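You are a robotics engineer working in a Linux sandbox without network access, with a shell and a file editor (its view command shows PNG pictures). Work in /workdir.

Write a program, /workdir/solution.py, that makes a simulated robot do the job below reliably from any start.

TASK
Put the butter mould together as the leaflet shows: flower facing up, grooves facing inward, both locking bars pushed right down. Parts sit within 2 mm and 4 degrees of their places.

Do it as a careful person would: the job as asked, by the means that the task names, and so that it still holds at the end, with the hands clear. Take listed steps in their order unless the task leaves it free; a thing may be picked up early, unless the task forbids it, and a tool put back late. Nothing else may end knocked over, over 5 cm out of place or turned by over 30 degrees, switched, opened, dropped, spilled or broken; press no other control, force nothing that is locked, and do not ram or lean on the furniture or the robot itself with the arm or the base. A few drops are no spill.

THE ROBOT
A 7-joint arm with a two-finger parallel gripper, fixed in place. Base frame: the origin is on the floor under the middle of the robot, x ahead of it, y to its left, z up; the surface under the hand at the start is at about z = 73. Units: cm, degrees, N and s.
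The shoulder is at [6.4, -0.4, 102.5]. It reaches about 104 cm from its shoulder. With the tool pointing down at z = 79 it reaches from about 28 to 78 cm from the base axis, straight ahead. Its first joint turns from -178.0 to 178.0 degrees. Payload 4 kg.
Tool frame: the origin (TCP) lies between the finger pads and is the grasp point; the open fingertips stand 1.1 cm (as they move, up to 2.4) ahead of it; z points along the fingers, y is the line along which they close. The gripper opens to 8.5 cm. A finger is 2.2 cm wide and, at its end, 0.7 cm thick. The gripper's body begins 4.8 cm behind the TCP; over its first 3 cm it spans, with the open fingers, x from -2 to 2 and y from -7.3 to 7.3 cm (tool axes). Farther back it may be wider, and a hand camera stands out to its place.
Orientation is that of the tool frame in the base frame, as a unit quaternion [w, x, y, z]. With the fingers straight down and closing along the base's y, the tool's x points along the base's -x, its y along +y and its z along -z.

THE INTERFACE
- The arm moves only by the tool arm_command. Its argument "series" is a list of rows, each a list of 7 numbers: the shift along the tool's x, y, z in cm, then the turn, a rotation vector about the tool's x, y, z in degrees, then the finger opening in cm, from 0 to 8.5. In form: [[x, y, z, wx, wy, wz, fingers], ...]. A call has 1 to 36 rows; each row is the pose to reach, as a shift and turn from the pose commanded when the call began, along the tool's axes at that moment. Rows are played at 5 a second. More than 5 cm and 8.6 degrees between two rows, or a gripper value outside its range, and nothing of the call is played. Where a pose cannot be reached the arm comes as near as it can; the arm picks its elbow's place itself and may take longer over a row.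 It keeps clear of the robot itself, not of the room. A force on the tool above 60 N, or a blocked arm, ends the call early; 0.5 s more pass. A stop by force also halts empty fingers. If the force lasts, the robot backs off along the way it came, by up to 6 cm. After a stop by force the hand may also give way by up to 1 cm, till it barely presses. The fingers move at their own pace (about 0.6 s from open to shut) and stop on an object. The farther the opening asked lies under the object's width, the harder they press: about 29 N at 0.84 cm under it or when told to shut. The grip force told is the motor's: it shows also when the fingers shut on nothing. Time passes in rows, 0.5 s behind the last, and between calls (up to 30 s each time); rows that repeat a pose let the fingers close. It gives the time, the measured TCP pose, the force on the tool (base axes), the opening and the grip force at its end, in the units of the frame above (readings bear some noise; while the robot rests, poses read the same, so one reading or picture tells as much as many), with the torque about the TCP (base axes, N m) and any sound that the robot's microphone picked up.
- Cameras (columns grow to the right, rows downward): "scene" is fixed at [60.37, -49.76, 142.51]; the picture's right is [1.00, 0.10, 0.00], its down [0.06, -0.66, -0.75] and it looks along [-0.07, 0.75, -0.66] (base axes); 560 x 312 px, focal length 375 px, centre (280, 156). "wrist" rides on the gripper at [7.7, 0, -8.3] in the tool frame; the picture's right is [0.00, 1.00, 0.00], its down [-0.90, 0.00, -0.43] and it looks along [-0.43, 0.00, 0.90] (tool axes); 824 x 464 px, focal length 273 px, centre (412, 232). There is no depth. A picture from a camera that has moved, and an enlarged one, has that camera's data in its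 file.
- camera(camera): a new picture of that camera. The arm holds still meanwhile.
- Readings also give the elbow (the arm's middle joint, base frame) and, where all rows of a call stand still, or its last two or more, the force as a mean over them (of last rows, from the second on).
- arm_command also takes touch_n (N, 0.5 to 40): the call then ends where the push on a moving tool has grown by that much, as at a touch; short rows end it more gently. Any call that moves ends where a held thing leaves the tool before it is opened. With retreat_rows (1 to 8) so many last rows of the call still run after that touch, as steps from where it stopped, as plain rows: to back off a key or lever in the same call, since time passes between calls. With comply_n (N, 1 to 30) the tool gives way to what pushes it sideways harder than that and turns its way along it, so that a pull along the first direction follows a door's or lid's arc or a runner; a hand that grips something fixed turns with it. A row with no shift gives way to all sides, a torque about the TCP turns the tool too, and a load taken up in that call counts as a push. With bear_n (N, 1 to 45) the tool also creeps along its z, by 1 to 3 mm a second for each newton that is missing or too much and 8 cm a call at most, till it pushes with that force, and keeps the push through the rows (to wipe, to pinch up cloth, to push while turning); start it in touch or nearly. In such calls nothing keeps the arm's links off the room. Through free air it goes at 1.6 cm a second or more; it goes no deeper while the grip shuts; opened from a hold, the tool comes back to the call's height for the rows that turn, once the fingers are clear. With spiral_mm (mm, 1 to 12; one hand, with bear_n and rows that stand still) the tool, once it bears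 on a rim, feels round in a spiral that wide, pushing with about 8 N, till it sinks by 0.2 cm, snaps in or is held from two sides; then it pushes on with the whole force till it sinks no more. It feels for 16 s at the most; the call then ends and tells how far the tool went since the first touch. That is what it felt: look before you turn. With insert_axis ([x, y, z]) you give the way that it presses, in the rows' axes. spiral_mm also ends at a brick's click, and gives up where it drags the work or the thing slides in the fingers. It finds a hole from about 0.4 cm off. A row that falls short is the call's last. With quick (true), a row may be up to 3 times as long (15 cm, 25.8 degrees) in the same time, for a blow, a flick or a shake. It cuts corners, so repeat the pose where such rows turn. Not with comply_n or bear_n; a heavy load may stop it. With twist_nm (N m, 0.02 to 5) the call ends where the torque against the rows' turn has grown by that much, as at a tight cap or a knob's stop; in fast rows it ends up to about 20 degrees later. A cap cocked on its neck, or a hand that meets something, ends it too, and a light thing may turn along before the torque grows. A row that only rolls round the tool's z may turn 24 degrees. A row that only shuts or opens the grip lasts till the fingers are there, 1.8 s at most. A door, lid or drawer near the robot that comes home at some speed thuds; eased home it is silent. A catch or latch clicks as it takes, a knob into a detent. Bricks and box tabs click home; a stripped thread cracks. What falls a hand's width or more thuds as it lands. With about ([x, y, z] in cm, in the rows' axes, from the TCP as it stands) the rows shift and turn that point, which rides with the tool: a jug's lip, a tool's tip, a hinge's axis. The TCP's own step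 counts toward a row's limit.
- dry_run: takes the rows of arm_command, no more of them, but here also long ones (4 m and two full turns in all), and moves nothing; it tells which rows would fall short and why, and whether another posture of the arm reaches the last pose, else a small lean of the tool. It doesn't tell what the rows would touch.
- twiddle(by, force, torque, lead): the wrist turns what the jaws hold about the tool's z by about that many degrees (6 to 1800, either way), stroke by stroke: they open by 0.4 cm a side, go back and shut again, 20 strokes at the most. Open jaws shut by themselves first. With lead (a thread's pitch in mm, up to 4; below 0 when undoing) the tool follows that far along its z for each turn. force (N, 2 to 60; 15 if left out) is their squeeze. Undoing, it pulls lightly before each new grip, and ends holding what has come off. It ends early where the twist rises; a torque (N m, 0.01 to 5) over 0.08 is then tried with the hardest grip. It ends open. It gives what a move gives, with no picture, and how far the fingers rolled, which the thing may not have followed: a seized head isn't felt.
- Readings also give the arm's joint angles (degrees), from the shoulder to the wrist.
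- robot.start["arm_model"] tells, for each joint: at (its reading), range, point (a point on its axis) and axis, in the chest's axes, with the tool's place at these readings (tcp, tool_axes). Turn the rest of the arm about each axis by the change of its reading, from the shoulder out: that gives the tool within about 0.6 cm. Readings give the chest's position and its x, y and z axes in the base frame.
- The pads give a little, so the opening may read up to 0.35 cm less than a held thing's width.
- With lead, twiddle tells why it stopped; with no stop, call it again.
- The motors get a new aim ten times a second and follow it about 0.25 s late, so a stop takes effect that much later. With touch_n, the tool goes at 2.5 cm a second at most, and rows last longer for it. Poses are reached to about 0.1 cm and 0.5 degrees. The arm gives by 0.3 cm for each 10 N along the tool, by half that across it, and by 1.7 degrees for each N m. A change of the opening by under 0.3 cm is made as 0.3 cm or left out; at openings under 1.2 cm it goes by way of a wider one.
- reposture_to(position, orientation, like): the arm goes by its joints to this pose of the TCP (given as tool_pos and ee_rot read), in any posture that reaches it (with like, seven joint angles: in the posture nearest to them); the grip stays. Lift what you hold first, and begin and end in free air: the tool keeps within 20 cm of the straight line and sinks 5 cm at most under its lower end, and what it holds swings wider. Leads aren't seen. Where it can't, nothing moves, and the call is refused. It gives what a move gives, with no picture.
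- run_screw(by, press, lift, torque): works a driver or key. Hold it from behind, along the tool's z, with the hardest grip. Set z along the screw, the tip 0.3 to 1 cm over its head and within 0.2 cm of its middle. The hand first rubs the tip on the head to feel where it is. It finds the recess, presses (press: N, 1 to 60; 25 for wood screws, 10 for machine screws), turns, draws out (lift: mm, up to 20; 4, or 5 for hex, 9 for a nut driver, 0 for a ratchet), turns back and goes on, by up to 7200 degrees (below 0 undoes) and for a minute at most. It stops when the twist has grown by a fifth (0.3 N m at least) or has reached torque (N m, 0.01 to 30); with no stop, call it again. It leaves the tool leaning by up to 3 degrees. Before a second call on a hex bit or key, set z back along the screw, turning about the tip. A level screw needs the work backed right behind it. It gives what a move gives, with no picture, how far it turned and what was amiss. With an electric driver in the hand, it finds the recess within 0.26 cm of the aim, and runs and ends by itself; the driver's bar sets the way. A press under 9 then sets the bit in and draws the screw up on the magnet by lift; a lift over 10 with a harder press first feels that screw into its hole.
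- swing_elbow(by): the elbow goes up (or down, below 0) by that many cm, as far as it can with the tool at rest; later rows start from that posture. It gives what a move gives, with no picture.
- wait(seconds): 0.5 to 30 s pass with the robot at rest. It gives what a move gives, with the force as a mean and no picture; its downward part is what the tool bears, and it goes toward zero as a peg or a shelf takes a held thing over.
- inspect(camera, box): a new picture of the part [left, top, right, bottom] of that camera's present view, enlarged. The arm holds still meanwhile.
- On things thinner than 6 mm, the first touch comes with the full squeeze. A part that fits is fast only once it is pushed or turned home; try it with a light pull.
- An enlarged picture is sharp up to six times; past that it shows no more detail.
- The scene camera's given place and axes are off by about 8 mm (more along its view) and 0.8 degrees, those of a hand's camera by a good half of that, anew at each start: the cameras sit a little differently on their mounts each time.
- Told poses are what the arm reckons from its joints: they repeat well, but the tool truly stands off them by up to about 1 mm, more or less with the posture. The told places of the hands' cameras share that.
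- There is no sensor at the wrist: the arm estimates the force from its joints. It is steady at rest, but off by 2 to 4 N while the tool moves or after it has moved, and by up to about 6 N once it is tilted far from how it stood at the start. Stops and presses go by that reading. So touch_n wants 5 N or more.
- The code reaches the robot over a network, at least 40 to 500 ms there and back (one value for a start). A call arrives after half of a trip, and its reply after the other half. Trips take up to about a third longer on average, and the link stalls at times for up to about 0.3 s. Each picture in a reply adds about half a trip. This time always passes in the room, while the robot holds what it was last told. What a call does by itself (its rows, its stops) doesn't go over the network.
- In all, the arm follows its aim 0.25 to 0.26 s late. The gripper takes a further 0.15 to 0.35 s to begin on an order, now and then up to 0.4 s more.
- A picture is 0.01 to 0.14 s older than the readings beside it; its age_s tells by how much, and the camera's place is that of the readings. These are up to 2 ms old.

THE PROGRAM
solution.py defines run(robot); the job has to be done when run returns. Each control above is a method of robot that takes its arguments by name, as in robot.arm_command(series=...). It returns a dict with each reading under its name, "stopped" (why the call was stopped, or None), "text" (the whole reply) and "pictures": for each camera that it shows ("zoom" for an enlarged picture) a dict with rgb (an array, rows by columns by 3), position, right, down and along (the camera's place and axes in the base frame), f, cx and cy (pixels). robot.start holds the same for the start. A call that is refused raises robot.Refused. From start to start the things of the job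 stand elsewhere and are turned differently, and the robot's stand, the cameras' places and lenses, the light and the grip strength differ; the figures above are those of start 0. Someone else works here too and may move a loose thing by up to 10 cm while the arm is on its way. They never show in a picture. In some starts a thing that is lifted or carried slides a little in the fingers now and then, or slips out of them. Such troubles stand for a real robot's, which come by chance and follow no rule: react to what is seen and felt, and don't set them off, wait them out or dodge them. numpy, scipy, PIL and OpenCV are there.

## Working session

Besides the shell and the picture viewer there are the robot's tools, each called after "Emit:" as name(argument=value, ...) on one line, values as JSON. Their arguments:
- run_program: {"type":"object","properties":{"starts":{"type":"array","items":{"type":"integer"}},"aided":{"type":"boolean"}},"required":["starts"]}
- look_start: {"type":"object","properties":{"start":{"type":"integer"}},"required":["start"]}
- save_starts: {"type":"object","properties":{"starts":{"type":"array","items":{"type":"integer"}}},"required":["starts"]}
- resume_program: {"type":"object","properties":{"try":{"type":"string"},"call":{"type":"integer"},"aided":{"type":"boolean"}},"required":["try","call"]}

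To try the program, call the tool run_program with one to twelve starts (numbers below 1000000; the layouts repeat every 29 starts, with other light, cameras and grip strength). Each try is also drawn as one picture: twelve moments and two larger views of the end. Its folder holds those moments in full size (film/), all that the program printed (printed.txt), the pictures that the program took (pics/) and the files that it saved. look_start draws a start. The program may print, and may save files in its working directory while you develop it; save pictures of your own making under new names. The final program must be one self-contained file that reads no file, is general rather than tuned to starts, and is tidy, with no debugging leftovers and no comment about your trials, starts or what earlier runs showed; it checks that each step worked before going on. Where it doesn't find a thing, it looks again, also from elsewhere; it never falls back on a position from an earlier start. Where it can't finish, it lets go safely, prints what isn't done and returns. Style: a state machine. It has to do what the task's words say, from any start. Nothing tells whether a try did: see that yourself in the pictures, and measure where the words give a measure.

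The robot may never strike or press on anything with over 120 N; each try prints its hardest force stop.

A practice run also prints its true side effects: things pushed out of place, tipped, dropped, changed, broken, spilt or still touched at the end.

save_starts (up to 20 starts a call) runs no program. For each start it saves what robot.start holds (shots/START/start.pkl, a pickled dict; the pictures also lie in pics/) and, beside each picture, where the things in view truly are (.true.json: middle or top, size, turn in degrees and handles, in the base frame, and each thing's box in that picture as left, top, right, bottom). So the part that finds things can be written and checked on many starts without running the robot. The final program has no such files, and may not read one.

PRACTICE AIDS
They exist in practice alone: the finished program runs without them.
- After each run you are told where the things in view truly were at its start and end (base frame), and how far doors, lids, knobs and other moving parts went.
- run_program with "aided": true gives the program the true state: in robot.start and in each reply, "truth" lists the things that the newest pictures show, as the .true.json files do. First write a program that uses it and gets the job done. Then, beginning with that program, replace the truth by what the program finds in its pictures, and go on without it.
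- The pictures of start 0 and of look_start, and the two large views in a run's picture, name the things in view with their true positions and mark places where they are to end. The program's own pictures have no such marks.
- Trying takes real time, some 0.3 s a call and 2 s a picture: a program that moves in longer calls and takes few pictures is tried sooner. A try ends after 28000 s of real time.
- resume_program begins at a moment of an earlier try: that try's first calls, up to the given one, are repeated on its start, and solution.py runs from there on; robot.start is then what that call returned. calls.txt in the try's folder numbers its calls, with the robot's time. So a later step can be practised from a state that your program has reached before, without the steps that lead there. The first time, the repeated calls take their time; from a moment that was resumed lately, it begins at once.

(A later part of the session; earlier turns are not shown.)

```bash
cd /workdir; cat src/6_job.py
```

```text
# ----------------------------------------------------------------------------
# The job, as a state machine
# ----------------------------------------------------------------------------

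# Survey stops, in the base's frame: wrist roll, eye, target and whether wide and enlarged pictures are taken.
SURVEY = [(110, (-8, 4), (0, 0), False, True), (15, (-16, 2), (-12, -3), True, False),
          (0, (0, -14), (0, -3), True, True), (0, (0, 8), (0, 0), True, True),
          (-15, (18, 0), (14, -3), True, False), (-110, (8, 4), (0, 0), False, True)]
EYE_HEIGHT = 42
SEARCH_REACH = 14
MOST_SETBACKS, MOST_PRESSES = 24, 2  # for each part


class State(Enum):
    UNTWIST = auto()    # bring the arm into its plain posture
    ORIENT = auto()     # find the base and the leaflet
    CALIBRATE = auto()  # measure the base, the cameras and the loose things
    CHOOSE = auto()     # plan the next move
    APPROACH = auto()   # go over the part and look at it again
    GRASP = auto()      # take the part and lift it
    CARRY = auto()      # bring it to above its goal
    ALIGN = auto()      # see how the part sits in the fingers, and bring it over its goal
    LOWER = auto()      # let it down gently, feeling for its joint
    RELEASE = auto()    # let go and back away
    PRESS = auto()      # push a locking bar right down, or any part that stands too high
    CHECK = auto()      # see that the part sits at its place
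    VERIFY = auto()     # see that the whole mould is right
    DRAG = auto()       # pull a hemmed-in part into the open
    RECOVER = auto()    # after any trouble: empty the hand and lift it clear
    SEARCH = auto()     # find what has moved or fallen
    REPORT = auto()     # print the outcome
    DONE = auto()


class Job:
    """Each state is the method of its name, which returns the next state or raises Trouble."""

    def __init__(self, robot):
        self.robot, self.arm, self.table = robot, Arm(robot), Table()
        self.planner = Planner(self.arm, self.table)
        self.move = self.seat = self.last_seen = None
        self.furthest = self.setbacks = self.misses = self.presses = 0
        self.verified = False

    def run(self, state=State.UNTWIST):
        while state is not State.DONE:
            try:
                state = getattr(self, state.name.lower())()
            except (Trouble, self.robot.Refused) as trouble:
                print(f"{state.name.lower()}: {trouble}")
                self.setbacks += 1
                state = State.RECOVER if self.setbacks < MOST_SETBACKS + 4 else State.REPORT

    # Moving and looking

    @property
    def load(self):
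        """Points on the held part, in the tool frame."""
        return apply(inverse(self.move.grip), self.move.part.shape.skin) if self.arm.holding else None

    def travel(self, goal, opening=None):
        poses = self.planner.route(goal, self.load)
        stopped = self.arm.play(poses + poses[-1:] * 2, opening)
        if stopped:
            raise Trouble(f"the arm stopped on its way: {stopped}")
        if not self.arm.holding:
            self.arm.keep_elbow_up()

    def lift(self):
        """Raises the held part until it is free of what it stood in."""
        arm = self.arm
        free = (h for h in (3, 5, 7)
                if self.planner.clearance(raised(arm.aim, h), arm.gap, self.table.bodies, self.load) > 0.4)
        arm.move(arm.in_reach(raised(arm.aim, next(free, 9))), stride=0.6)

    def back_away(self):
        """Takes the open fingers up and off the part."""
        height = self.planner.headroom(self.move.part, self.arm.aim) + 1
        self.arm.move(withdrawn(self.arm.aim, 3), self.arm.in_reach(withdrawn(self.arm.aim, height)), stride=0.8)

    def overviews(self):
        """Views of the whole work place: the first picture, then fresh ones from other poses."""
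        arm = self.arm
        yield View(arm.scene.picture, arm.scene)
        yield arm.snap_scene()
        for swing in (0, 20, -40):
            turn = pose(arm.shoulder) @ pose(turn=(0, 0, swing)) @ pose(-arm.shoulder)
            arm.rise_to(TABLE_HEIGHT + EYE_HEIGHT)
            arm.move(arm.in_reach(turn @ arm.aim))
            yield arm.snap_scene()
            yield arm.snap()

    def look_around(self, centre, reach):
        """Close views of a region of the table from four sides."""
        arm, axes, views = self.arm, self.table.base.pose[:3, :2], []
        centre = np.r_[centre[:2], self.table.height + 3]
        region = centre + corners(box(2 * reach, 2 * reach, 0, 1))
        for offset in ((-14, 0), (0, -14), (14, 0), (0, 10)):
            self.travel(arm.vantage(centre, centre + axes @ offset + [0, 0, EYE_HEIGHT - 3], 0), OPEN)
            views.append(self.table.meter(arm.snap(region)))
        return views

    def measure_held(self):
        """Sees how the part sits in the fingers, and from that the tool's reading with the part at its goal."""
        arm, table, move = self.arm, self.table, self.move
        part = move.part
        part.pose = arm.tool @ inverse(move.grip)
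        around = np.r_[part.corners, table.base.corners]
        views = [arm.snap(around), arm.snap_scene(around)]
        table.register(views, others=[part], radii=(0.25, 0.15, 0.1))
        pads = pose((0, 0, fingertip(move.width) - 1.2))
        spread = np.kron(np.eye(2), abs(move.grip[:3, :3])) @ [0.3, 0.08, 0.3, 0.3, 3, 0.4]
        slides = itertools.product(np.arange(-1.5, 1.6, 0.15), np.arange(-0.6, 2.2, 0.15), np.arange(-12, 13, 1.5))
        slides, rated = sorted(slides, key=norm), []
        for scope, swing in ((1, 0), (2, 0), (2, -20), (2, 20), (2, -40), (2, 40)):
            poses = [views[0].tool @ pads @ pose((scope * x, 0, scope * z), (0, swing + pitch, 0))
                     @ inverse(move.grip @ pads) for x, z, pitch in slides]
            part.pose = search_poses(views, part.shape, poses, table.bodies, blur=0.08 * scope)
            table.register(views, {part: spread}, radii=(0.15 * scope, 0.1 * scope, 0.1, 0.07, 0.05, 0.05))
            rated.append((edge_support(views, part, table.bodies) - abs(swing) / 400, part.pose))
            if rated[-1][0] > 0.8:
                break
        value, part.pose = max(rated, key=lambda pair: pair[0])
        if value < 0.55:
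            raise Trouble(f"the {part.shape.name} is not seen in the fingers")
        move.grip = inverse(part.pose) @ views[0].tool
        if move.into_mould:
            move.goal = table.place_of(part)
        self.seat = arm.tool @ inverse(views[0].tool) @ move.goal @ move.grip

    @property
    def needs_pressing(self):
        return self.presses < MOST_PRESSES and not all(map(self.table.seated, self.table.placed))

    # Finding things

    def untwist(self):
        if self.arm.twisted:
            self.arm.rise_to(TABLE_HEIGHT + EYE_HEIGHT)
            self.arm.untwist()
        if self.arm.twisted:
            raise Trouble("the arm does not come into its plain posture")
        return State.SEARCH if self.table.off_top else State.ORIENT

    def orient(self):
        table = self.table
        for view in self.overviews():
            middle = view.at_heights(view.size / 2, [TABLE_HEIGHT])[0]
            base = table.base = table.spot_base(view, middle, 45)
            if base:
                if base.pose[:3, 1] @ (base.centre - self.arm.shoulder) < 0:
                    base.pose = base.pose @ HALF_TURN
                table.leaflet = table.spot_leaflet(view)
                if table.leaflet:
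                    return State.CALIBRATE
        print("The base and the leaflet were not found.")
        return State.REPORT

    def calibrate(self):
        arm, table = self.arm, self.table
        base, wide, enlarged = table.base.pose, [], []
        for roll, eye, target, take_wide, take_enlarged in SURVEY[::1 if arm.last_joint > 0 else -1]:
            self.travel(arm.vantage(apply(base, (*target, 2)), apply(base, (*eye, EYE_HEIGHT)), roll))
            if take_wide:
                wide.append(arm.snap())
            if take_enlarged:
                enlarged.append(arm.snap(apply(base, corners(BASE.bounds * [1.15, 1.3, 1]))))
        if not table.calibrate_hand(wide + enlarged):
            raise Trouble("the hand camera's pictures of the base do not agree")
        table.loose = []
        table.take_stock([table.meter(view) for view in wide])
        if not any(table.calibrate_scene(view) for view in self.overviews() if view.camera is arm.scene):
            raise Trouble("the fixed camera does not show the base")
        table.chart(wide)
        return State.SEARCH if any(map(table.lacking, ORDER)) else State.CHOOSE

    def search(self):
        table = self.table
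        if self.setbacks >= MOST_SETBACKS:
            return State.REPORT
        spots = [apply(table.base.pose, (x, y, 0)) for y in (-8, 12) for x in (0, 20, -20, 36)]
        spots = [spot for spot in spots if table.margin(spot) > 1 and table.leaflet.distance(spot) > 4]
        if self.last_seen is not None:
            spots = [self.last_seen] + sorted(spots, key=lambda spot: norm(spot - self.last_seen))
        for needed, spot in itertools.product((SURE, LIKELY), spots):
            table.revise(self.look_around(spot, SEARCH_REACH + 4), spot, SEARCH_REACH, needed)
            if not any(map(table.lacking, ORDER)) and all(map(table.seated, table.topmost)):
                break
        return State.CHOOSE

    # Putting a part in

    def choose(self):
        table, planner, shape = self.table, self.planner, self.table.due
        if len(table.placed) > self.furthest:
            self.furthest, self.setbacks = len(table.placed), 0
        if self.needs_pressing:
            return State.PRESS
        if shape is None:
            return State.VERIFY
        for part in table.loose:
            if part.shape is shape and table.seated(part):
                table.loose.remove(part)
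                table.placed.append(part)
                return State.PRESS if shape is BAR else State.CHOOSE
        parts = table.next_parts()
        if not parts:
            self.setbacks += MOST_SETBACKS // 4
            raise Trouble(f"no {shape.name} was found")
        if len(planner.failed) > 2:
            return State.DRAG
        due = [b for b in parts if b.shape is shape]
        if planner.drags:
            parts += table.crowding(parts[0])  # where dragging has not freed a part, its neighbours make room
        self.move = (due and planner.fitting(due)) or next(filter(None, map(planner.shifting, parts)), None)
        if not self.move:
            return State.DRAG
        self.last_seen = self.move.part.centre
        return State.APPROACH

    def drag(self):
        arm, part = self.arm, self.table.next_parts()[0]
        self.move, self.last_seen, self.planner.failed = None, part.centre, []
        self.setbacks += 2
        touch, shift = self.planner.dragging(part)
        self.travel(arm.in_reach(raised(touch, self.planner.headroom(part, touch))), 0)
        arm.move(raised(touch, 1.5), stride=0.8, touch_n=8)
        arm.move(raised(touch, -1), stride=0.25, touch_n=6)
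        arm.rub(shift)
        arm.move(arm.in_reach(raised(arm.aim, self.planner.headroom(part, arm.aim))), stride=0.8)
        part.pose = pose(shift) @ part.pose
        self.last_seen = part.centre
        return State.SEARCH

    def approach(self):
        arm, table, move = self.arm, self.table, self.move
        part = move.part
        self.planner.failed.append(move.pick)
        self.travel(arm.in_reach(withdrawn(move.pick, self.planner.headroom(part, move.pick))), move.opening)
        self.planner.failed.pop()
        view = table.meter(arm.snap())
        seen = table.refind(part, view)
        if seen is None:
            table.loose.remove(part)
            raise Trouble(f"the {part.shape.name} is not where it was")
        change = between(part.pose, seen)
        part.pose = arm.tool @ inverse(view.tool) @ seen
        return State.GRASP if norm(change[:3]) < 0.5 and norm(change[3:]) < 4 else State.CHOOSE

    def grasp(self):
        arm, move = self.arm, self.move
        self.planner.failed.append(move.pick)
        if arm.move(withdrawn(move.pick, 3), move.pick, stride=1.0, touch_n=10) and norm(
                between(arm.tool, move.pick)[:3]) > 0.25:
            raise Trouble(f"the fingers met something on their way to the {move.part.shape.name}")
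        arm.set_fingers(move.width - 1.2)
        if abs(arm.gap - move.width) > 0.3:
            raise Trouble(f"the fingers did not close on the {move.part.shape.name}")
        arm.holding, self.planner.failed, self.planner.drags = True, [], []
        move.grip = move.grip @ inverse(move.pick) @ arm.tool
        self.table.loose.remove(move.part)
        self.lift()
        return State.CARRY

    def carry(self):
        move = self.move
        self.travel(self.arm.in_reach(raised(move.goal, move.entry + 3.2) @ move.grip))
        self.misses = 0
        return State.ALIGN

    def align(self):
        arm, move = self.arm, self.move
        for _ in range(4 if move.into_mould else 1):
            self.measure_held()
            if move.into_mould and self.needs_pressing:
                raise Trouble("a part of the mould has been pushed out of its place")
            hover = raised(self.seat, move.entry + 0.6)
            step = between(arm.tool, hover)
            if norm(step[:3]) < 0.4 and norm(step[3:]) < 1.2:
                arm.true_up(hover)
                break
            if not arm.reaches(hover, -0.5) or self.planner.clearance(
                    raised(self.seat, move.let_go), move.width, self.table.bodies) < -0.15:
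                raise Trouble(f"the {move.part.shape.name} sits badly in the fingers")
            arm.move(raised(hover, max(arm.tool[2, 3] - hover[2, 3], 0)), hover, stride=0.6, touch_n=12)
        return State.LOWER

    def lower(self):
        arm, move = self.arm, self.move
        seat = arm.unturned(self.seat, inverse(move.grip)[:3, 3])
        bottom = raised(seat, move.let_go - (0.1 if move.into_mould else 0.25))
        # A part that is deep in its grooves is never drawn out again: it would take the long boards along.
        low_enough = max(move.let_go + 0.2, move.entry - 1.5)

        def height():
            return arm.tool[2, 3] - self.seat[2, 3]

        arm.move(raised(seat, move.entry + 0.3), bottom, stride=0.25, touch_n=6)
        if move.let_go + 0.2 < height() < move.entry - 0.3:
            arm.move(bottom, stride=0.25, touch_n=12)
        if height() > low_enough:
            self.measure_held()
        if low_enough < height() < move.entry + 0.2:
            arm.feel_in()
        if height() <= low_enough:
            return State.RELEASE
        self.misses += 1
        arm.move(raised(self.seat, max(move.entry, height()) + 0.7), stride=0.5)
        if self.misses > 4:
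            self.table.loose = [b for b in self.table.loose if b.shape is not move.part.shape]
            raise Trouble(f"the {move.part.shape.name} does not go down")
        return State.ALIGN

    def release(self):
        arm, move = self.arm, self.move
        move.part.pose, arm.holding = arm.tool @ inverse(move.grip), False
        arm.set_fingers(move.width + 0.8)
        self.back_away()
        self.last_seen = move.part.centre
        if not move.into_mould:
            move.part.pose = look_alikes(move.part.shape, move.part.pose)[0]
            self.table.loose.append(move.part)
            self.setbacks += 1
            return State.SEARCH
        move.part.pose, self.presses = move.goal, 0
        self.table.placed.append(move.part)
        return State.PRESS if move.part.shape is BAR else State.CHECK

    def press(self):
        arm, table = self.arm, self.table
        part = next((b for b in table.placed if not table.seated(b)), table.placed[-1])
        self.presses += 1
        home = self.planner.pressing(part)
        over = raised(home, max(table.top_offsets(part)[:, 2].max(), 0) + 2)
        if norm(between(arm.tool, over)[3:]) > 20 or norm(between(arm.tool, over)[:3]) > 6:
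            self.travel(arm.in_reach(raised(over, 2)))
        arm.set_fingers(0)
        for force in (20, 35) if part.shape is BAR else (15,):
            arm.move(over, stride=0.8)
            arm.move(raised(home, -force / 20), stride=0.25, touch_n=force)
            if arm.tool[2, 3] - home[2, 3] < 0.15:
                break
        arm.move(arm.in_reach(raised(over, 2)), stride=0.8)
        arm.set_fingers(3)
        return State.CHECK

    def check(self):
        arm, table = self.arm, self.table
        mould = np.concatenate([b.corners for b in table.placed + [table.base]])
        views = [arm.snap(mould), arm.snap_scene(mould)]
        part = table.placed.pop()
        table.register(views, others=[part], slack=4, radii=(0.25, 0.15, 0.1))
        entry = ENTRY[part.shape]
        heights = [raised(table.place_of(part), height) for height in np.arange(0, entry + 1, 0.1)]
        part.pose = search_poses(views, part.shape, heights, table.bodies, blur=0.08)
        table.register(views, {part: [0.2] * 3 + [1.5] * 3})
        only_high = self.presses < MOST_PRESSES and table.seated(part, height=entry - 0.2)
        if not (table.seated(part) or only_high) or support(views, part, table.bodies) < 0.75:
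            table.loose.append(part)
            self.last_seen = part.centre
            raise Trouble(f"the {part.shape.name} does not sit at its place")
        table.placed.append(part)
        return State.CHOOSE

    # Ending

    def verify(self):
        table = self.table
        views = self.look_around(table.base.centre, 13)
        table.register(views, slack=4)
        amiss = [b for b in table.placed if not table.seated(b) or support(views, b, table.without(b)) < 0.8]
        if amiss and all(b in table.topmost for b in amiss):
            table.placed = [b for b in table.placed if b not in amiss]
            table.loose += amiss
            raise Trouble("a locking bar is not right down")
        for part in amiss:
            print(f"One {part.shape.name} is not seen at its place, and later parts shut it in.")
        self.verified = not amiss
        return State.REPORT

    def recover(self):
        arm, move = self.arm, self.move
        if arm.holding:
            if move.into_mould:
                self.lift()
                self.move = self.planner.setting_down([(0, move)]) or move
                if self.move is not move:
                    return State.CARRY
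            move.into_mould = False
            arm.move(raised(arm.aim, self.table.height - arm.aim[2, 3]), stride=0.5, touch_n=6)
            return State.RELEASE
        if move and move.part not in self.table.bodies and arm.opening < move.width:
            self.last_seen = apply(arm.tool @ inverse(move.grip), move.part.shape.centre)
        elif move and arm.opening < move.width:
            arm.set_fingers(move.opening)
        height = TABLE_HEIGHT + 20 - self.planner.lowest(arm.tool)
        if height > 0:
            arm.move(withdrawn(arm.aim, min(height, 3)), arm.in_reach(withdrawn(arm.aim, height)), stride=1.5)
        return State.UNTWIST if self.setbacks < MOST_SETBACKS else State.REPORT

    def report(self):
        left = list(ORDER)
        for part in self.table.placed:
            left.remove(part.shape)
        if self.verified:
            print("The butter mould is put together.")
        else:
            print("Not done:", ", ".join(shape.name for shape in left) or "the mould did not pass its last check")
        return State.DONE


def run(robot):
    Job(robot).run()
```

```bash
cd /workdir; cat src/5_plan.py
```

```text
# ----------------------------------------------------------------------------
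# Planning: grips and free routes
# ----------------------------------------------------------------------------

# How far the fingertips reach down a part's faces, how far above its place it begins to engage,
# and how far above its place the fingers have to let it go.
GRIP_DEPTH = {FLOWER: 1.45, LONG: 3.0, SHORT: 3.0, BAR: 1.5}
ENTRY = {FLOWER: TENON, LONG: SLOT_DEPTH, SHORT: SHORT.size[2], BAR: NOTCH_DEPTH}
LET_GO = {FLOWER: 0, LONG: 0, SHORT: 0, BAR: 0.62}

# The ways to set a part down, each with the number of turns that it then still needs.
STANCES = [(pose(), 0), (pose(turn=(0, 90, 0)), 1), (pose(turn=(0, -90, 0)), 1),
           (pose(turn=(180, 0, 0)), 2), (pose(turn=(90, 0, 0)), 2), (pose(turn=(-90, 0, 0)), 2)]


@dataclass
class Move:
    """How one part is to be moved: the tool's pose in the part's frame, the openings and the goal.

    The goal is either the part's place in the mould or, for a fresh grip, a free spot on the table.
    At the end of its reach the hand comes in askew by a few degrees, and the part gives way to the pads.
    """
    part: Body
    grip: np.ndarray
    width: float
    skew: float = 0.0
    opening: float = OPEN
    goal: np.ndarray = None
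    into_mould: bool = False

    @property
    def pick(self):
        pads = self.grip @ pose((0, 0, fingertip(self.width) - 0.7))
        turn = pose(pads[:3, 3], (self.skew, 0, 0)) @ pose(-pads[:3, 3])
        return self.part.pose @ turn @ self.grip

    @property
    def entry(self):
        return ENTRY[self.part.shape] if self.into_mould else 0

    @property
    def let_go(self):
        return LET_GO[self.part.shape] if self.into_mould else 0


def skews_for(width, step):
    """The skews at which both pads still get at a part of this width."""
    return [skew for skew in sorted(range(-18, 19, step), key=abs) if abs(skew) * width < 36]


def top_grip(shape, depth, tilt=0, flip=0, shift=0):
    """A grip across an upright part."""
    return (pose((shift, 0, shape.bounds[1, 2] - depth), (0, tilt, 0)) @ pose(turn=(0, 0, flip)) @ DOWN
            @ pose((0, 0, -fingertip(shape.size[1]))))


def insecurity(shape, grip, width):
    """How poorly the pads hold the part in this grip: by a small area, or far from its middle."""
    pad = np.array(list(itertools.product(np.arange(-1, 1.1, 0.2), [0], fingertip(width) - np.arange(0.1, 3.6, 0.2))))
    touching = np.all([shape.contains(apply(grip, pad + [0, s * (width / 2 - 0.05), 0])) for s in SIDES], axis=0)
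    area = 0.04 * touching.sum()
    if area < 0.5:
        return np.inf
    return (1.5 + norm(apply(grip, pad[touching].mean(0)) - shape.centre)) / area


def any_grips(part):
    """Steep grips across the part as it lies, each with its insecurity and its width."""
    shape = part.shape
    floor = part.skin[:, 2].min() + 0.15
    for axis, angle in itertools.product(np.flatnonzero(shape.size < OPEN - 1), range(0, 360, 15)):
        width = shape.size[axis]
        turn = pose()
        turn[:3, :3] = np.roll(np.eye(3), axis - 1, axis=0)
        turn = turn @ pose(turn=(0, angle, 0))
        if not any(steep(part.pose @ turn @ pose(turn=(skew, 0, 0))) for skew in skews_for(width, 18)):
            continue
        corner_tips = [(x, y, 0) for x in (-1.1, 1.1) for y in (-width / 2, width / 2)]
        spans = [np.linspace(-1, 1, 7 if size > 4 else 5) * max(size / 2 - 0.3, 0.8) for size in shape.size]
        spans[axis], tried = [0], []
        for offset in itertools.product(*spans):
            tip = pose(shape.centre + offset) @ turn
            room = (apply(part.pose @ tip, corner_tips)[:, 2].min() - floor) / -(part.pose @ tip)[2, 2]
            grip = tip @ pose((0, 0, min(room, 0) - fingertip(width)))
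            if all(norm(grip[:3, 3] - other) > 0.3 for other in tried):
                tried.append(grip[:3, 3])
                poor = insecurity(shape, grip, width)
                yield from ((poor, grip @ flip, width) for flip in (pose(), HALF_TURN))


class Planner:
    def __init__(self, arm, table):
        self.arm, self.table = arm, table
        self.failed = []  # tool poses in which a part could not be taken
        self.drags = []   # from where and which way parts have been dragged

    def clearance(self, tool, gap, bodies, load=None):
        """The least distance of the arm, the hand and its load (points in the tool frame) from all else."""
        points = hand_skin(round(gap, 1))
        points = apply(tool, points if load is None else np.r_[points, load])
        least = min(points[:, 2].min() - self.table.height,
                    self.table.leaflet.distance(self.arm.links(tool)).min() - 5.5)
        for body in bodies:
            near = points[norm(points - body.centre) < norm(body.shape.size) / 2 + 4]
            if len(near):
                least = min(least, body.distance(near).min() - (1.0 if body.shape is LEAFLET else 0))
        return least

    def lowest(self, tool, load=None):
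        points = hand_skin(0.0)
        return apply(tool, points if load is None else np.r_[points, load])[:, 2].min()

    def headroom(self, part, tool):
        """How far the hand has to rise from this pose to be above the part."""
        return max(part.corners[:, 2].max() + 2 - self.lowest(tool), 3)

    def route(self, goal, load=None):
        """Poses to the goal that keep clear of everything: up, across and down. A load is carried low."""
        start, bodies, gap = self.arm.aim, self.table.bodies, max(self.arm.gap, self.arm.opening)
        wanted = min(2.0, *(self.clearance(p, gap, bodies, load) - 0.3 for p in (start, goal)))
        aside = self.table.leaflet.pose[:3, 1] * [-1, -1, 0]
        best, best_clearance = None, min(0.2, wanted)
        ways = [(12.5, 0), (12.5, 6), (18, 0), (18, 10), (24, 6), (32, 0), (38, 0)]
        for level, detour in ways if load is None else [(5, 0), (8, 0), (10, 0)] + ways:
            waypoints = []
            for end in (start, goal):
                over = self.arm.in_reach(raised(end, max(self.table.height + level - self.lowest(end, load), 0)))
                waypoints.append([over, self.arm.in_reach(pose(detour * aside) @ over)][:2 if detour else 1])
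            poses = self.arm.trace(waypoints[0] + waypoints[1][::-1] + [goal], 3.0)
            if all(self.arm.reaches(p, -0.5) for p in poses[1:]):
                clearance = min(self.clearance(p, gap, bodies, load) for p in poses)
                if clearance >= wanted:
                    return poses
                if clearance > best_clearance:
                    best, best_clearance = poses, clearance
        if best is None:
            raise Trouble("no free route")
        return best

    def room(self, tool, gaps, bodies, lift):
        """The clearance of the hand at work in this pose; none if it is out of reach there or above."""
        if not (self.arm.reaches(tool) and self.arm.reaches(raised(tool, lift))):
            return -np.inf
        return min(self.clearance(withdrawn(tool, h), gap, bodies) for gap in gaps for h in (0, lift / 2, lift))

    def slips_over(self, part, grip, width):
        """Whether the hand gets into this grip from above with only its pads at the part."""
        tool, points = part.pose @ grip, hand_skin(width, pads=False)
        return all(part.distance(apply(withdrawn(tool, h), points)).min() > 0.05
                   for h in np.arange(0, self.headroom(part, tool), 1.5))

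    def can_take(self, move, needed):
        """Whether the hand has room for the move's grip; if so, the move gets the widest opening that fits."""
        others, width = self.table.without(move.part), move.width
        if any(norm(between(tool, move.pick) / np.repeat([1.5, 20], 3)) < 1 for tool in self.failed):
            return False
        for move.opening in (min(width + 2.0, OPEN), width + 1.2)[:1 if move.skew else 2]:
            if self.room(move.pick, (width, move.opening), others, 3.0) >= needed:
                return self.slips_over(move.part, inverse(move.part.pose) @ move.pick, width)
        return False

    def room_at_goal(self, move):
        seat = raised(move.goal, move.let_go) @ move.grip
        return self.room(seat, (move.width, move.width + 0.8), self.table.without(move.part), move.entry + 2)

    def roll_cost(self, tool):
        roll = abs(self.arm.roll(tool))
        return roll / 200 + 3 * ramp(roll, 150, 170)

    def fitting(self, parts):
        """The best way to take one of these like parts and fit it into the mould, or None."""
        shape, options = parts[0].shape, []
        goals = self.table.free_places(shape)
        tilts, shifts = (0, 8, -8, 16, -16, 24, -24, 32, -32, 40, -40), (0, 0.7, -0.7, 1.5, -1.5, 2.5, -2.5)
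        skews = [0] if shape in RESTS else skews_for(shape.size[1], 6)
        for tilt, flip, shift, share, skew in itertools.product(tilts, (0, 180), shifts, (1, 0.7), skews):
            corner = 1.1 * abs(np.sin(np.radians(tilt))) if shape.size[2] < 4 else 0
            grip = top_grip(shape, share * GRIP_DEPTH[shape] - corner / 2, tilt, flip, shift)
            cost = abs(tilt) / 8 + abs(shift) + 5 * (1 - share) + abs(skew) / 1.5
            for part, goal in itertools.product(parts, goals):
                options.append((cost, Move(part, grip, shape.size[1], skew, goal=goal, into_mould=True)))
        options = [(cost + self.roll_cost(move.pick) + self.roll_cost(move.goal @ move.grip), move)
                   for cost, move in options
                   if steep(move.pick) and self.arm.reaches(move.pick) and self.arm.reaches(move.goal @ move.grip)]
        options.sort(key=lambda option: option[0])
        for needed, (_, move) in itertools.product((0.25, 0.05), options):
            if self.can_take(move, needed) and self.room_at_goal(move) >= min(needed, 0.1):
                return move
        return None

    def ways_to_take(self, part, drags):
        """Grips on the part as it lies, as (cost, move) pairs; the more drags it has needed, the poorer they may be."""
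        moves = [(poor / 2 + abs(skew) / 8, Move(part, grip, width, skew))
                 for poor, grip, width in any_grips(part) for skew in skews_for(width, 18)
                 if poor < 3.5 + 2.5 * drags]
        return [(cost + 2 * move.pick[2, 2] + self.roll_cost(move.pick), move)
                for cost, move in moves if steep(move.pick)]

    def shifting(self, part):
        """The best way to take the part and set it down on the table, nearer to upright; or None."""
        moves = [pair for pair in self.ways_to_take(part, len(self.drags)) if self.arm.reaches(pair[1].pick)]
        return self.setting_down(moves, lambda move: self.can_take(move, 0.05))

    def free_spots(self, part, stance):
        """Poses for the part in this stance on the bare table, with their costs, the best first."""
        table, shape, spots = self.table, part.shape, []
        low = apply(stance, corners(shape.bounds))[:, 2].min()
        standing = pose(-np.r_[apply(stance, shape.centre)[:2], low]) @ stance
        outline = apply(standing, box_skin(shape.bounds, 2.0)) * [1, 1, 0] + [0, 0, 1]
        for x, y in itertools.product(range(-45, 46, 3), repeat=2):
            centre = np.r_[apply(table.base.pose, (x, y, 0))[:2], table.height]
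            if table.margin(centre) > 4:
                spots += [pose(centre, (0, 0, yaw)) for yaw in range(0, 360, 30)]
        points = np.array([apply(spot, outline) for spot in spots])
        free = np.min([b.distance(points).min(1) for b in table.without(part)] + [table.margin(points).min(1) - 1], 0)
        order = [i for i in np.argsort(-free) if free[i] > 2]
        return [(8 / free[i], spots[i] @ standing) for i in order[:400]]

    def lands_first(self, move, stance):
        """Whether the part, set down in this stance, meets the table before the hand does."""
        return apply(stance, move.part.shape.skin)[:, 2].min() < self.lowest(stance @ move.grip) - 0.1

    def setting_down(self, moves, possible=lambda move: True):
        """Of these (cost, move) pairs, the possible one that sets its part down best, with that goal; or None."""
        for turns in range(3):
            options = []
            for stance in (stance for stance, needs in STANCES if needs == turns):
                usable = [(cost + 3 * (stance @ move.grip)[2, 2], move) for cost, move in moves
                          if steep(stance @ move.grip)]
                usable = ((cost, move) for cost, move in sorted(usable, key=lambda pair: pair[0])
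                          if self.lands_first(move, stance) and possible(move))
                usable = list(itertools.islice(usable, 8))
                spots = self.free_spots(usable[0][1].part, stance) if usable else []
                for (cost, move), (spot_cost, goal) in itertools.product(usable, spots):
                    changed = turns < 2 or abs(goal[:3, 0] @ move.part.pose[:3, 0]) < 0.8
                    if changed and self.arm.reaches(goal @ move.grip, 2):
                        options.append((cost + spot_cost + self.roll_cost(goal @ move.grip), move, goal))
            for _, move, goal in sorted(options, key=lambda option: option[0])[:1500]:
                move = replace(move, goal=goal, into_mould=False)
                if self.stays_handy(move, turns):
                    return move
        return None

    def stays_handy(self, move, turns):
        """Whether the hand has room to set the part down at its goal, and to take it up from there."""
        shape, others = move.part.shape, self.table.without(move.part)
        grips = [(move.grip, move.width)]
        if turns < 2:
            grip = next(g for g in (top_grip(shape, 1, tilt) for tilt in (0, 40, -40)) if steep(move.goal @ g))
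            grips.append((grip, shape.size[1]))
        for grip, width in grips:
            tool, points = move.goal @ grip, apply(move.goal @ grip, hand_skin(OPEN))
            if (not self.arm.reaches(tool, 2) or self.room(tool, (min(width + 2, OPEN),), others, 3) < 0.1
                    or (self.table.margin(points[points[:, 2] < self.table.height + 6]) < 1.5).any()):
                return False
        return self.slips_over(Body(shape, move.goal), move.grip, move.width)

    def sample_picks(self, part):
        """A few unlike poses in which the hand could take the part if nothing stood near, with their openings."""
        picks = []
        for _, move in sorted(self.ways_to_take(part, len(self.drags) + 1), key=lambda pair: pair[0]):
            unlike = all(norm(between(tool, move.pick) / np.repeat([1.5, 25], 3)) > 1 for tool, _ in picks)
            if unlike and self.slips_over(part, inverse(part.pose) @ move.pick, move.width):
                picks.append((move.pick, min(move.width + 1.6, OPEN)))
            if len(picks) == 50:
                break
        return picks

    def ways_out(self, part):
        """The level shifts that the part has room for, with their costs: least where it can then be taken."""
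        table, others, skin, picks = self.table, self.table.without(part), part.skin, self.sample_picks(part)
        core = part.centre + 0.6 * (skin - part.centre)

        def gaps(shift):
            """From each point of the shifted part to each other body, and from its core to the table's rim."""
            return np.array([b.distance(skin + shift) for b in others] + [table.margin(core + shift) - 1.5])

        def hemmed_in(shift):
            tools = ((pose(shift) @ pick, opening) for pick, opening in picks)
            return not any(self.arm.reaches(tool) and self.clearance(tool, opening, others) > 0.1
                           for tool, opening in tools)

        shifts, least = [], np.minimum(gaps(0).min(1) - 0.2, 0.3)
        face = part.pose[:3, abs(part.pose[2, :3]).argmax()]
        for angle in np.radians(np.arange(0, 360, 10)):
            way = np.array([np.cos(angle), np.sin(angle), 0])
            climb = [0, 0, np.clip(-(way @ face) / face[2], 0, 0.6)]  # a leaning part rides up on its support
            tried = sum(norm(part.centre - start) < 1.5 and way @ old_way > 0.7 for start, old_way in self.drags)
            for distance in range(1, 15):
                free = gaps(distance * (way + climb))
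                if (free.min(1) < least).any():
                    break
                cramped = np.sqrt(np.mean(ramp(free.min(0), 4, 0) ** 2))
                cost = 8 * cramped + 4 * hemmed_in(distance * way) + distance / 10 + max(3 - distance, 0) + 3 * tried
                shifts.append((cost, distance * way))
        return shifts

    def dragging(self, part):
        """A pose in which the shut fingers bear on top of the part, and the level shift that frees it most."""
        others, shifts, touches = self.table.without(part), self.ways_out(part), []
        for along in (0, -0.2, 0.2, -0.35, 0.35):
            plumb = apply(part.pose, part.shape.centre + [along * part.shape.size[0], 0, 0])
            plumb = plumb + np.outer(np.arange(10, -1, -0.1), [0, 0, 1])
            top = plumb[part.shape.contains(apply(inverse(part.pose), plumb)).argmax()]
            for azimuth, (x, y) in itertools.product(range(0, 360, 30), [(0, 0), (20, 0), (-20, 0), (0, 20), (0, -20)]):
                tool = tool_pose(top, azimuth, (x, y, 0)) @ pose((0, 0, -fingertip(0)))
                if self.room(tool, (0,), others, 3) > 0.2 and self.slips_over(part, inverse(part.pose) @ tool, 0):
                    touches.append((8 * abs(along) + abs(x + y) / 20 + self.roll_cost(tool), tool))
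        options = [(a + 2 * b, tool, shift) for a, tool in touches for b, shift in shifts]
        for _, tool, shift in sorted(options, key=lambda option: option[0])[:1500]:
            if all(self.room(pose(share * shift) @ tool, (0,), others, 3) > 0.2 for share in (1, 0.75, 0.5, 0.25)):
                self.drags.append((part.centre, shift / norm(shift)))
                return tool, shift
        self.drags.append((part.centre, np.zeros(3)))
        raise Trouble(f"there is no way to take the {part.shape.name}")

    def pressing(self, part):
        """The pose in which the shut fingers bear on the middle of the part when it is right down."""
        place, others = self.table.place_of(part), self.table.without(part)
        options = []
        for tilt, flip in itertools.product(range(-40, 41, 8), (0, 180)):
            tool = place @ pose((0, 0, part.shape.size[2]), (0, tilt, 0)) @ pose(turn=(0, 0, flip)) @ DOWN
            tool = tool @ pose((-1.1 * np.clip(-10 * tool[2, 0], -1, 1), 0, -fingertip(0)))
            if self.room(tool, (0,), others, 3) > 0.3:
                turn = abs(self.arm.roll(tool) - self.arm.last_joint)
                options.append((abs(tilt) / 8 + turn / 100 + self.roll_cost(tool), tool))
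        if not options:
            raise Trouble(f"the {part.shape.name} is out of reach")
        return min(options, key=lambda option: option[0])[1]
```

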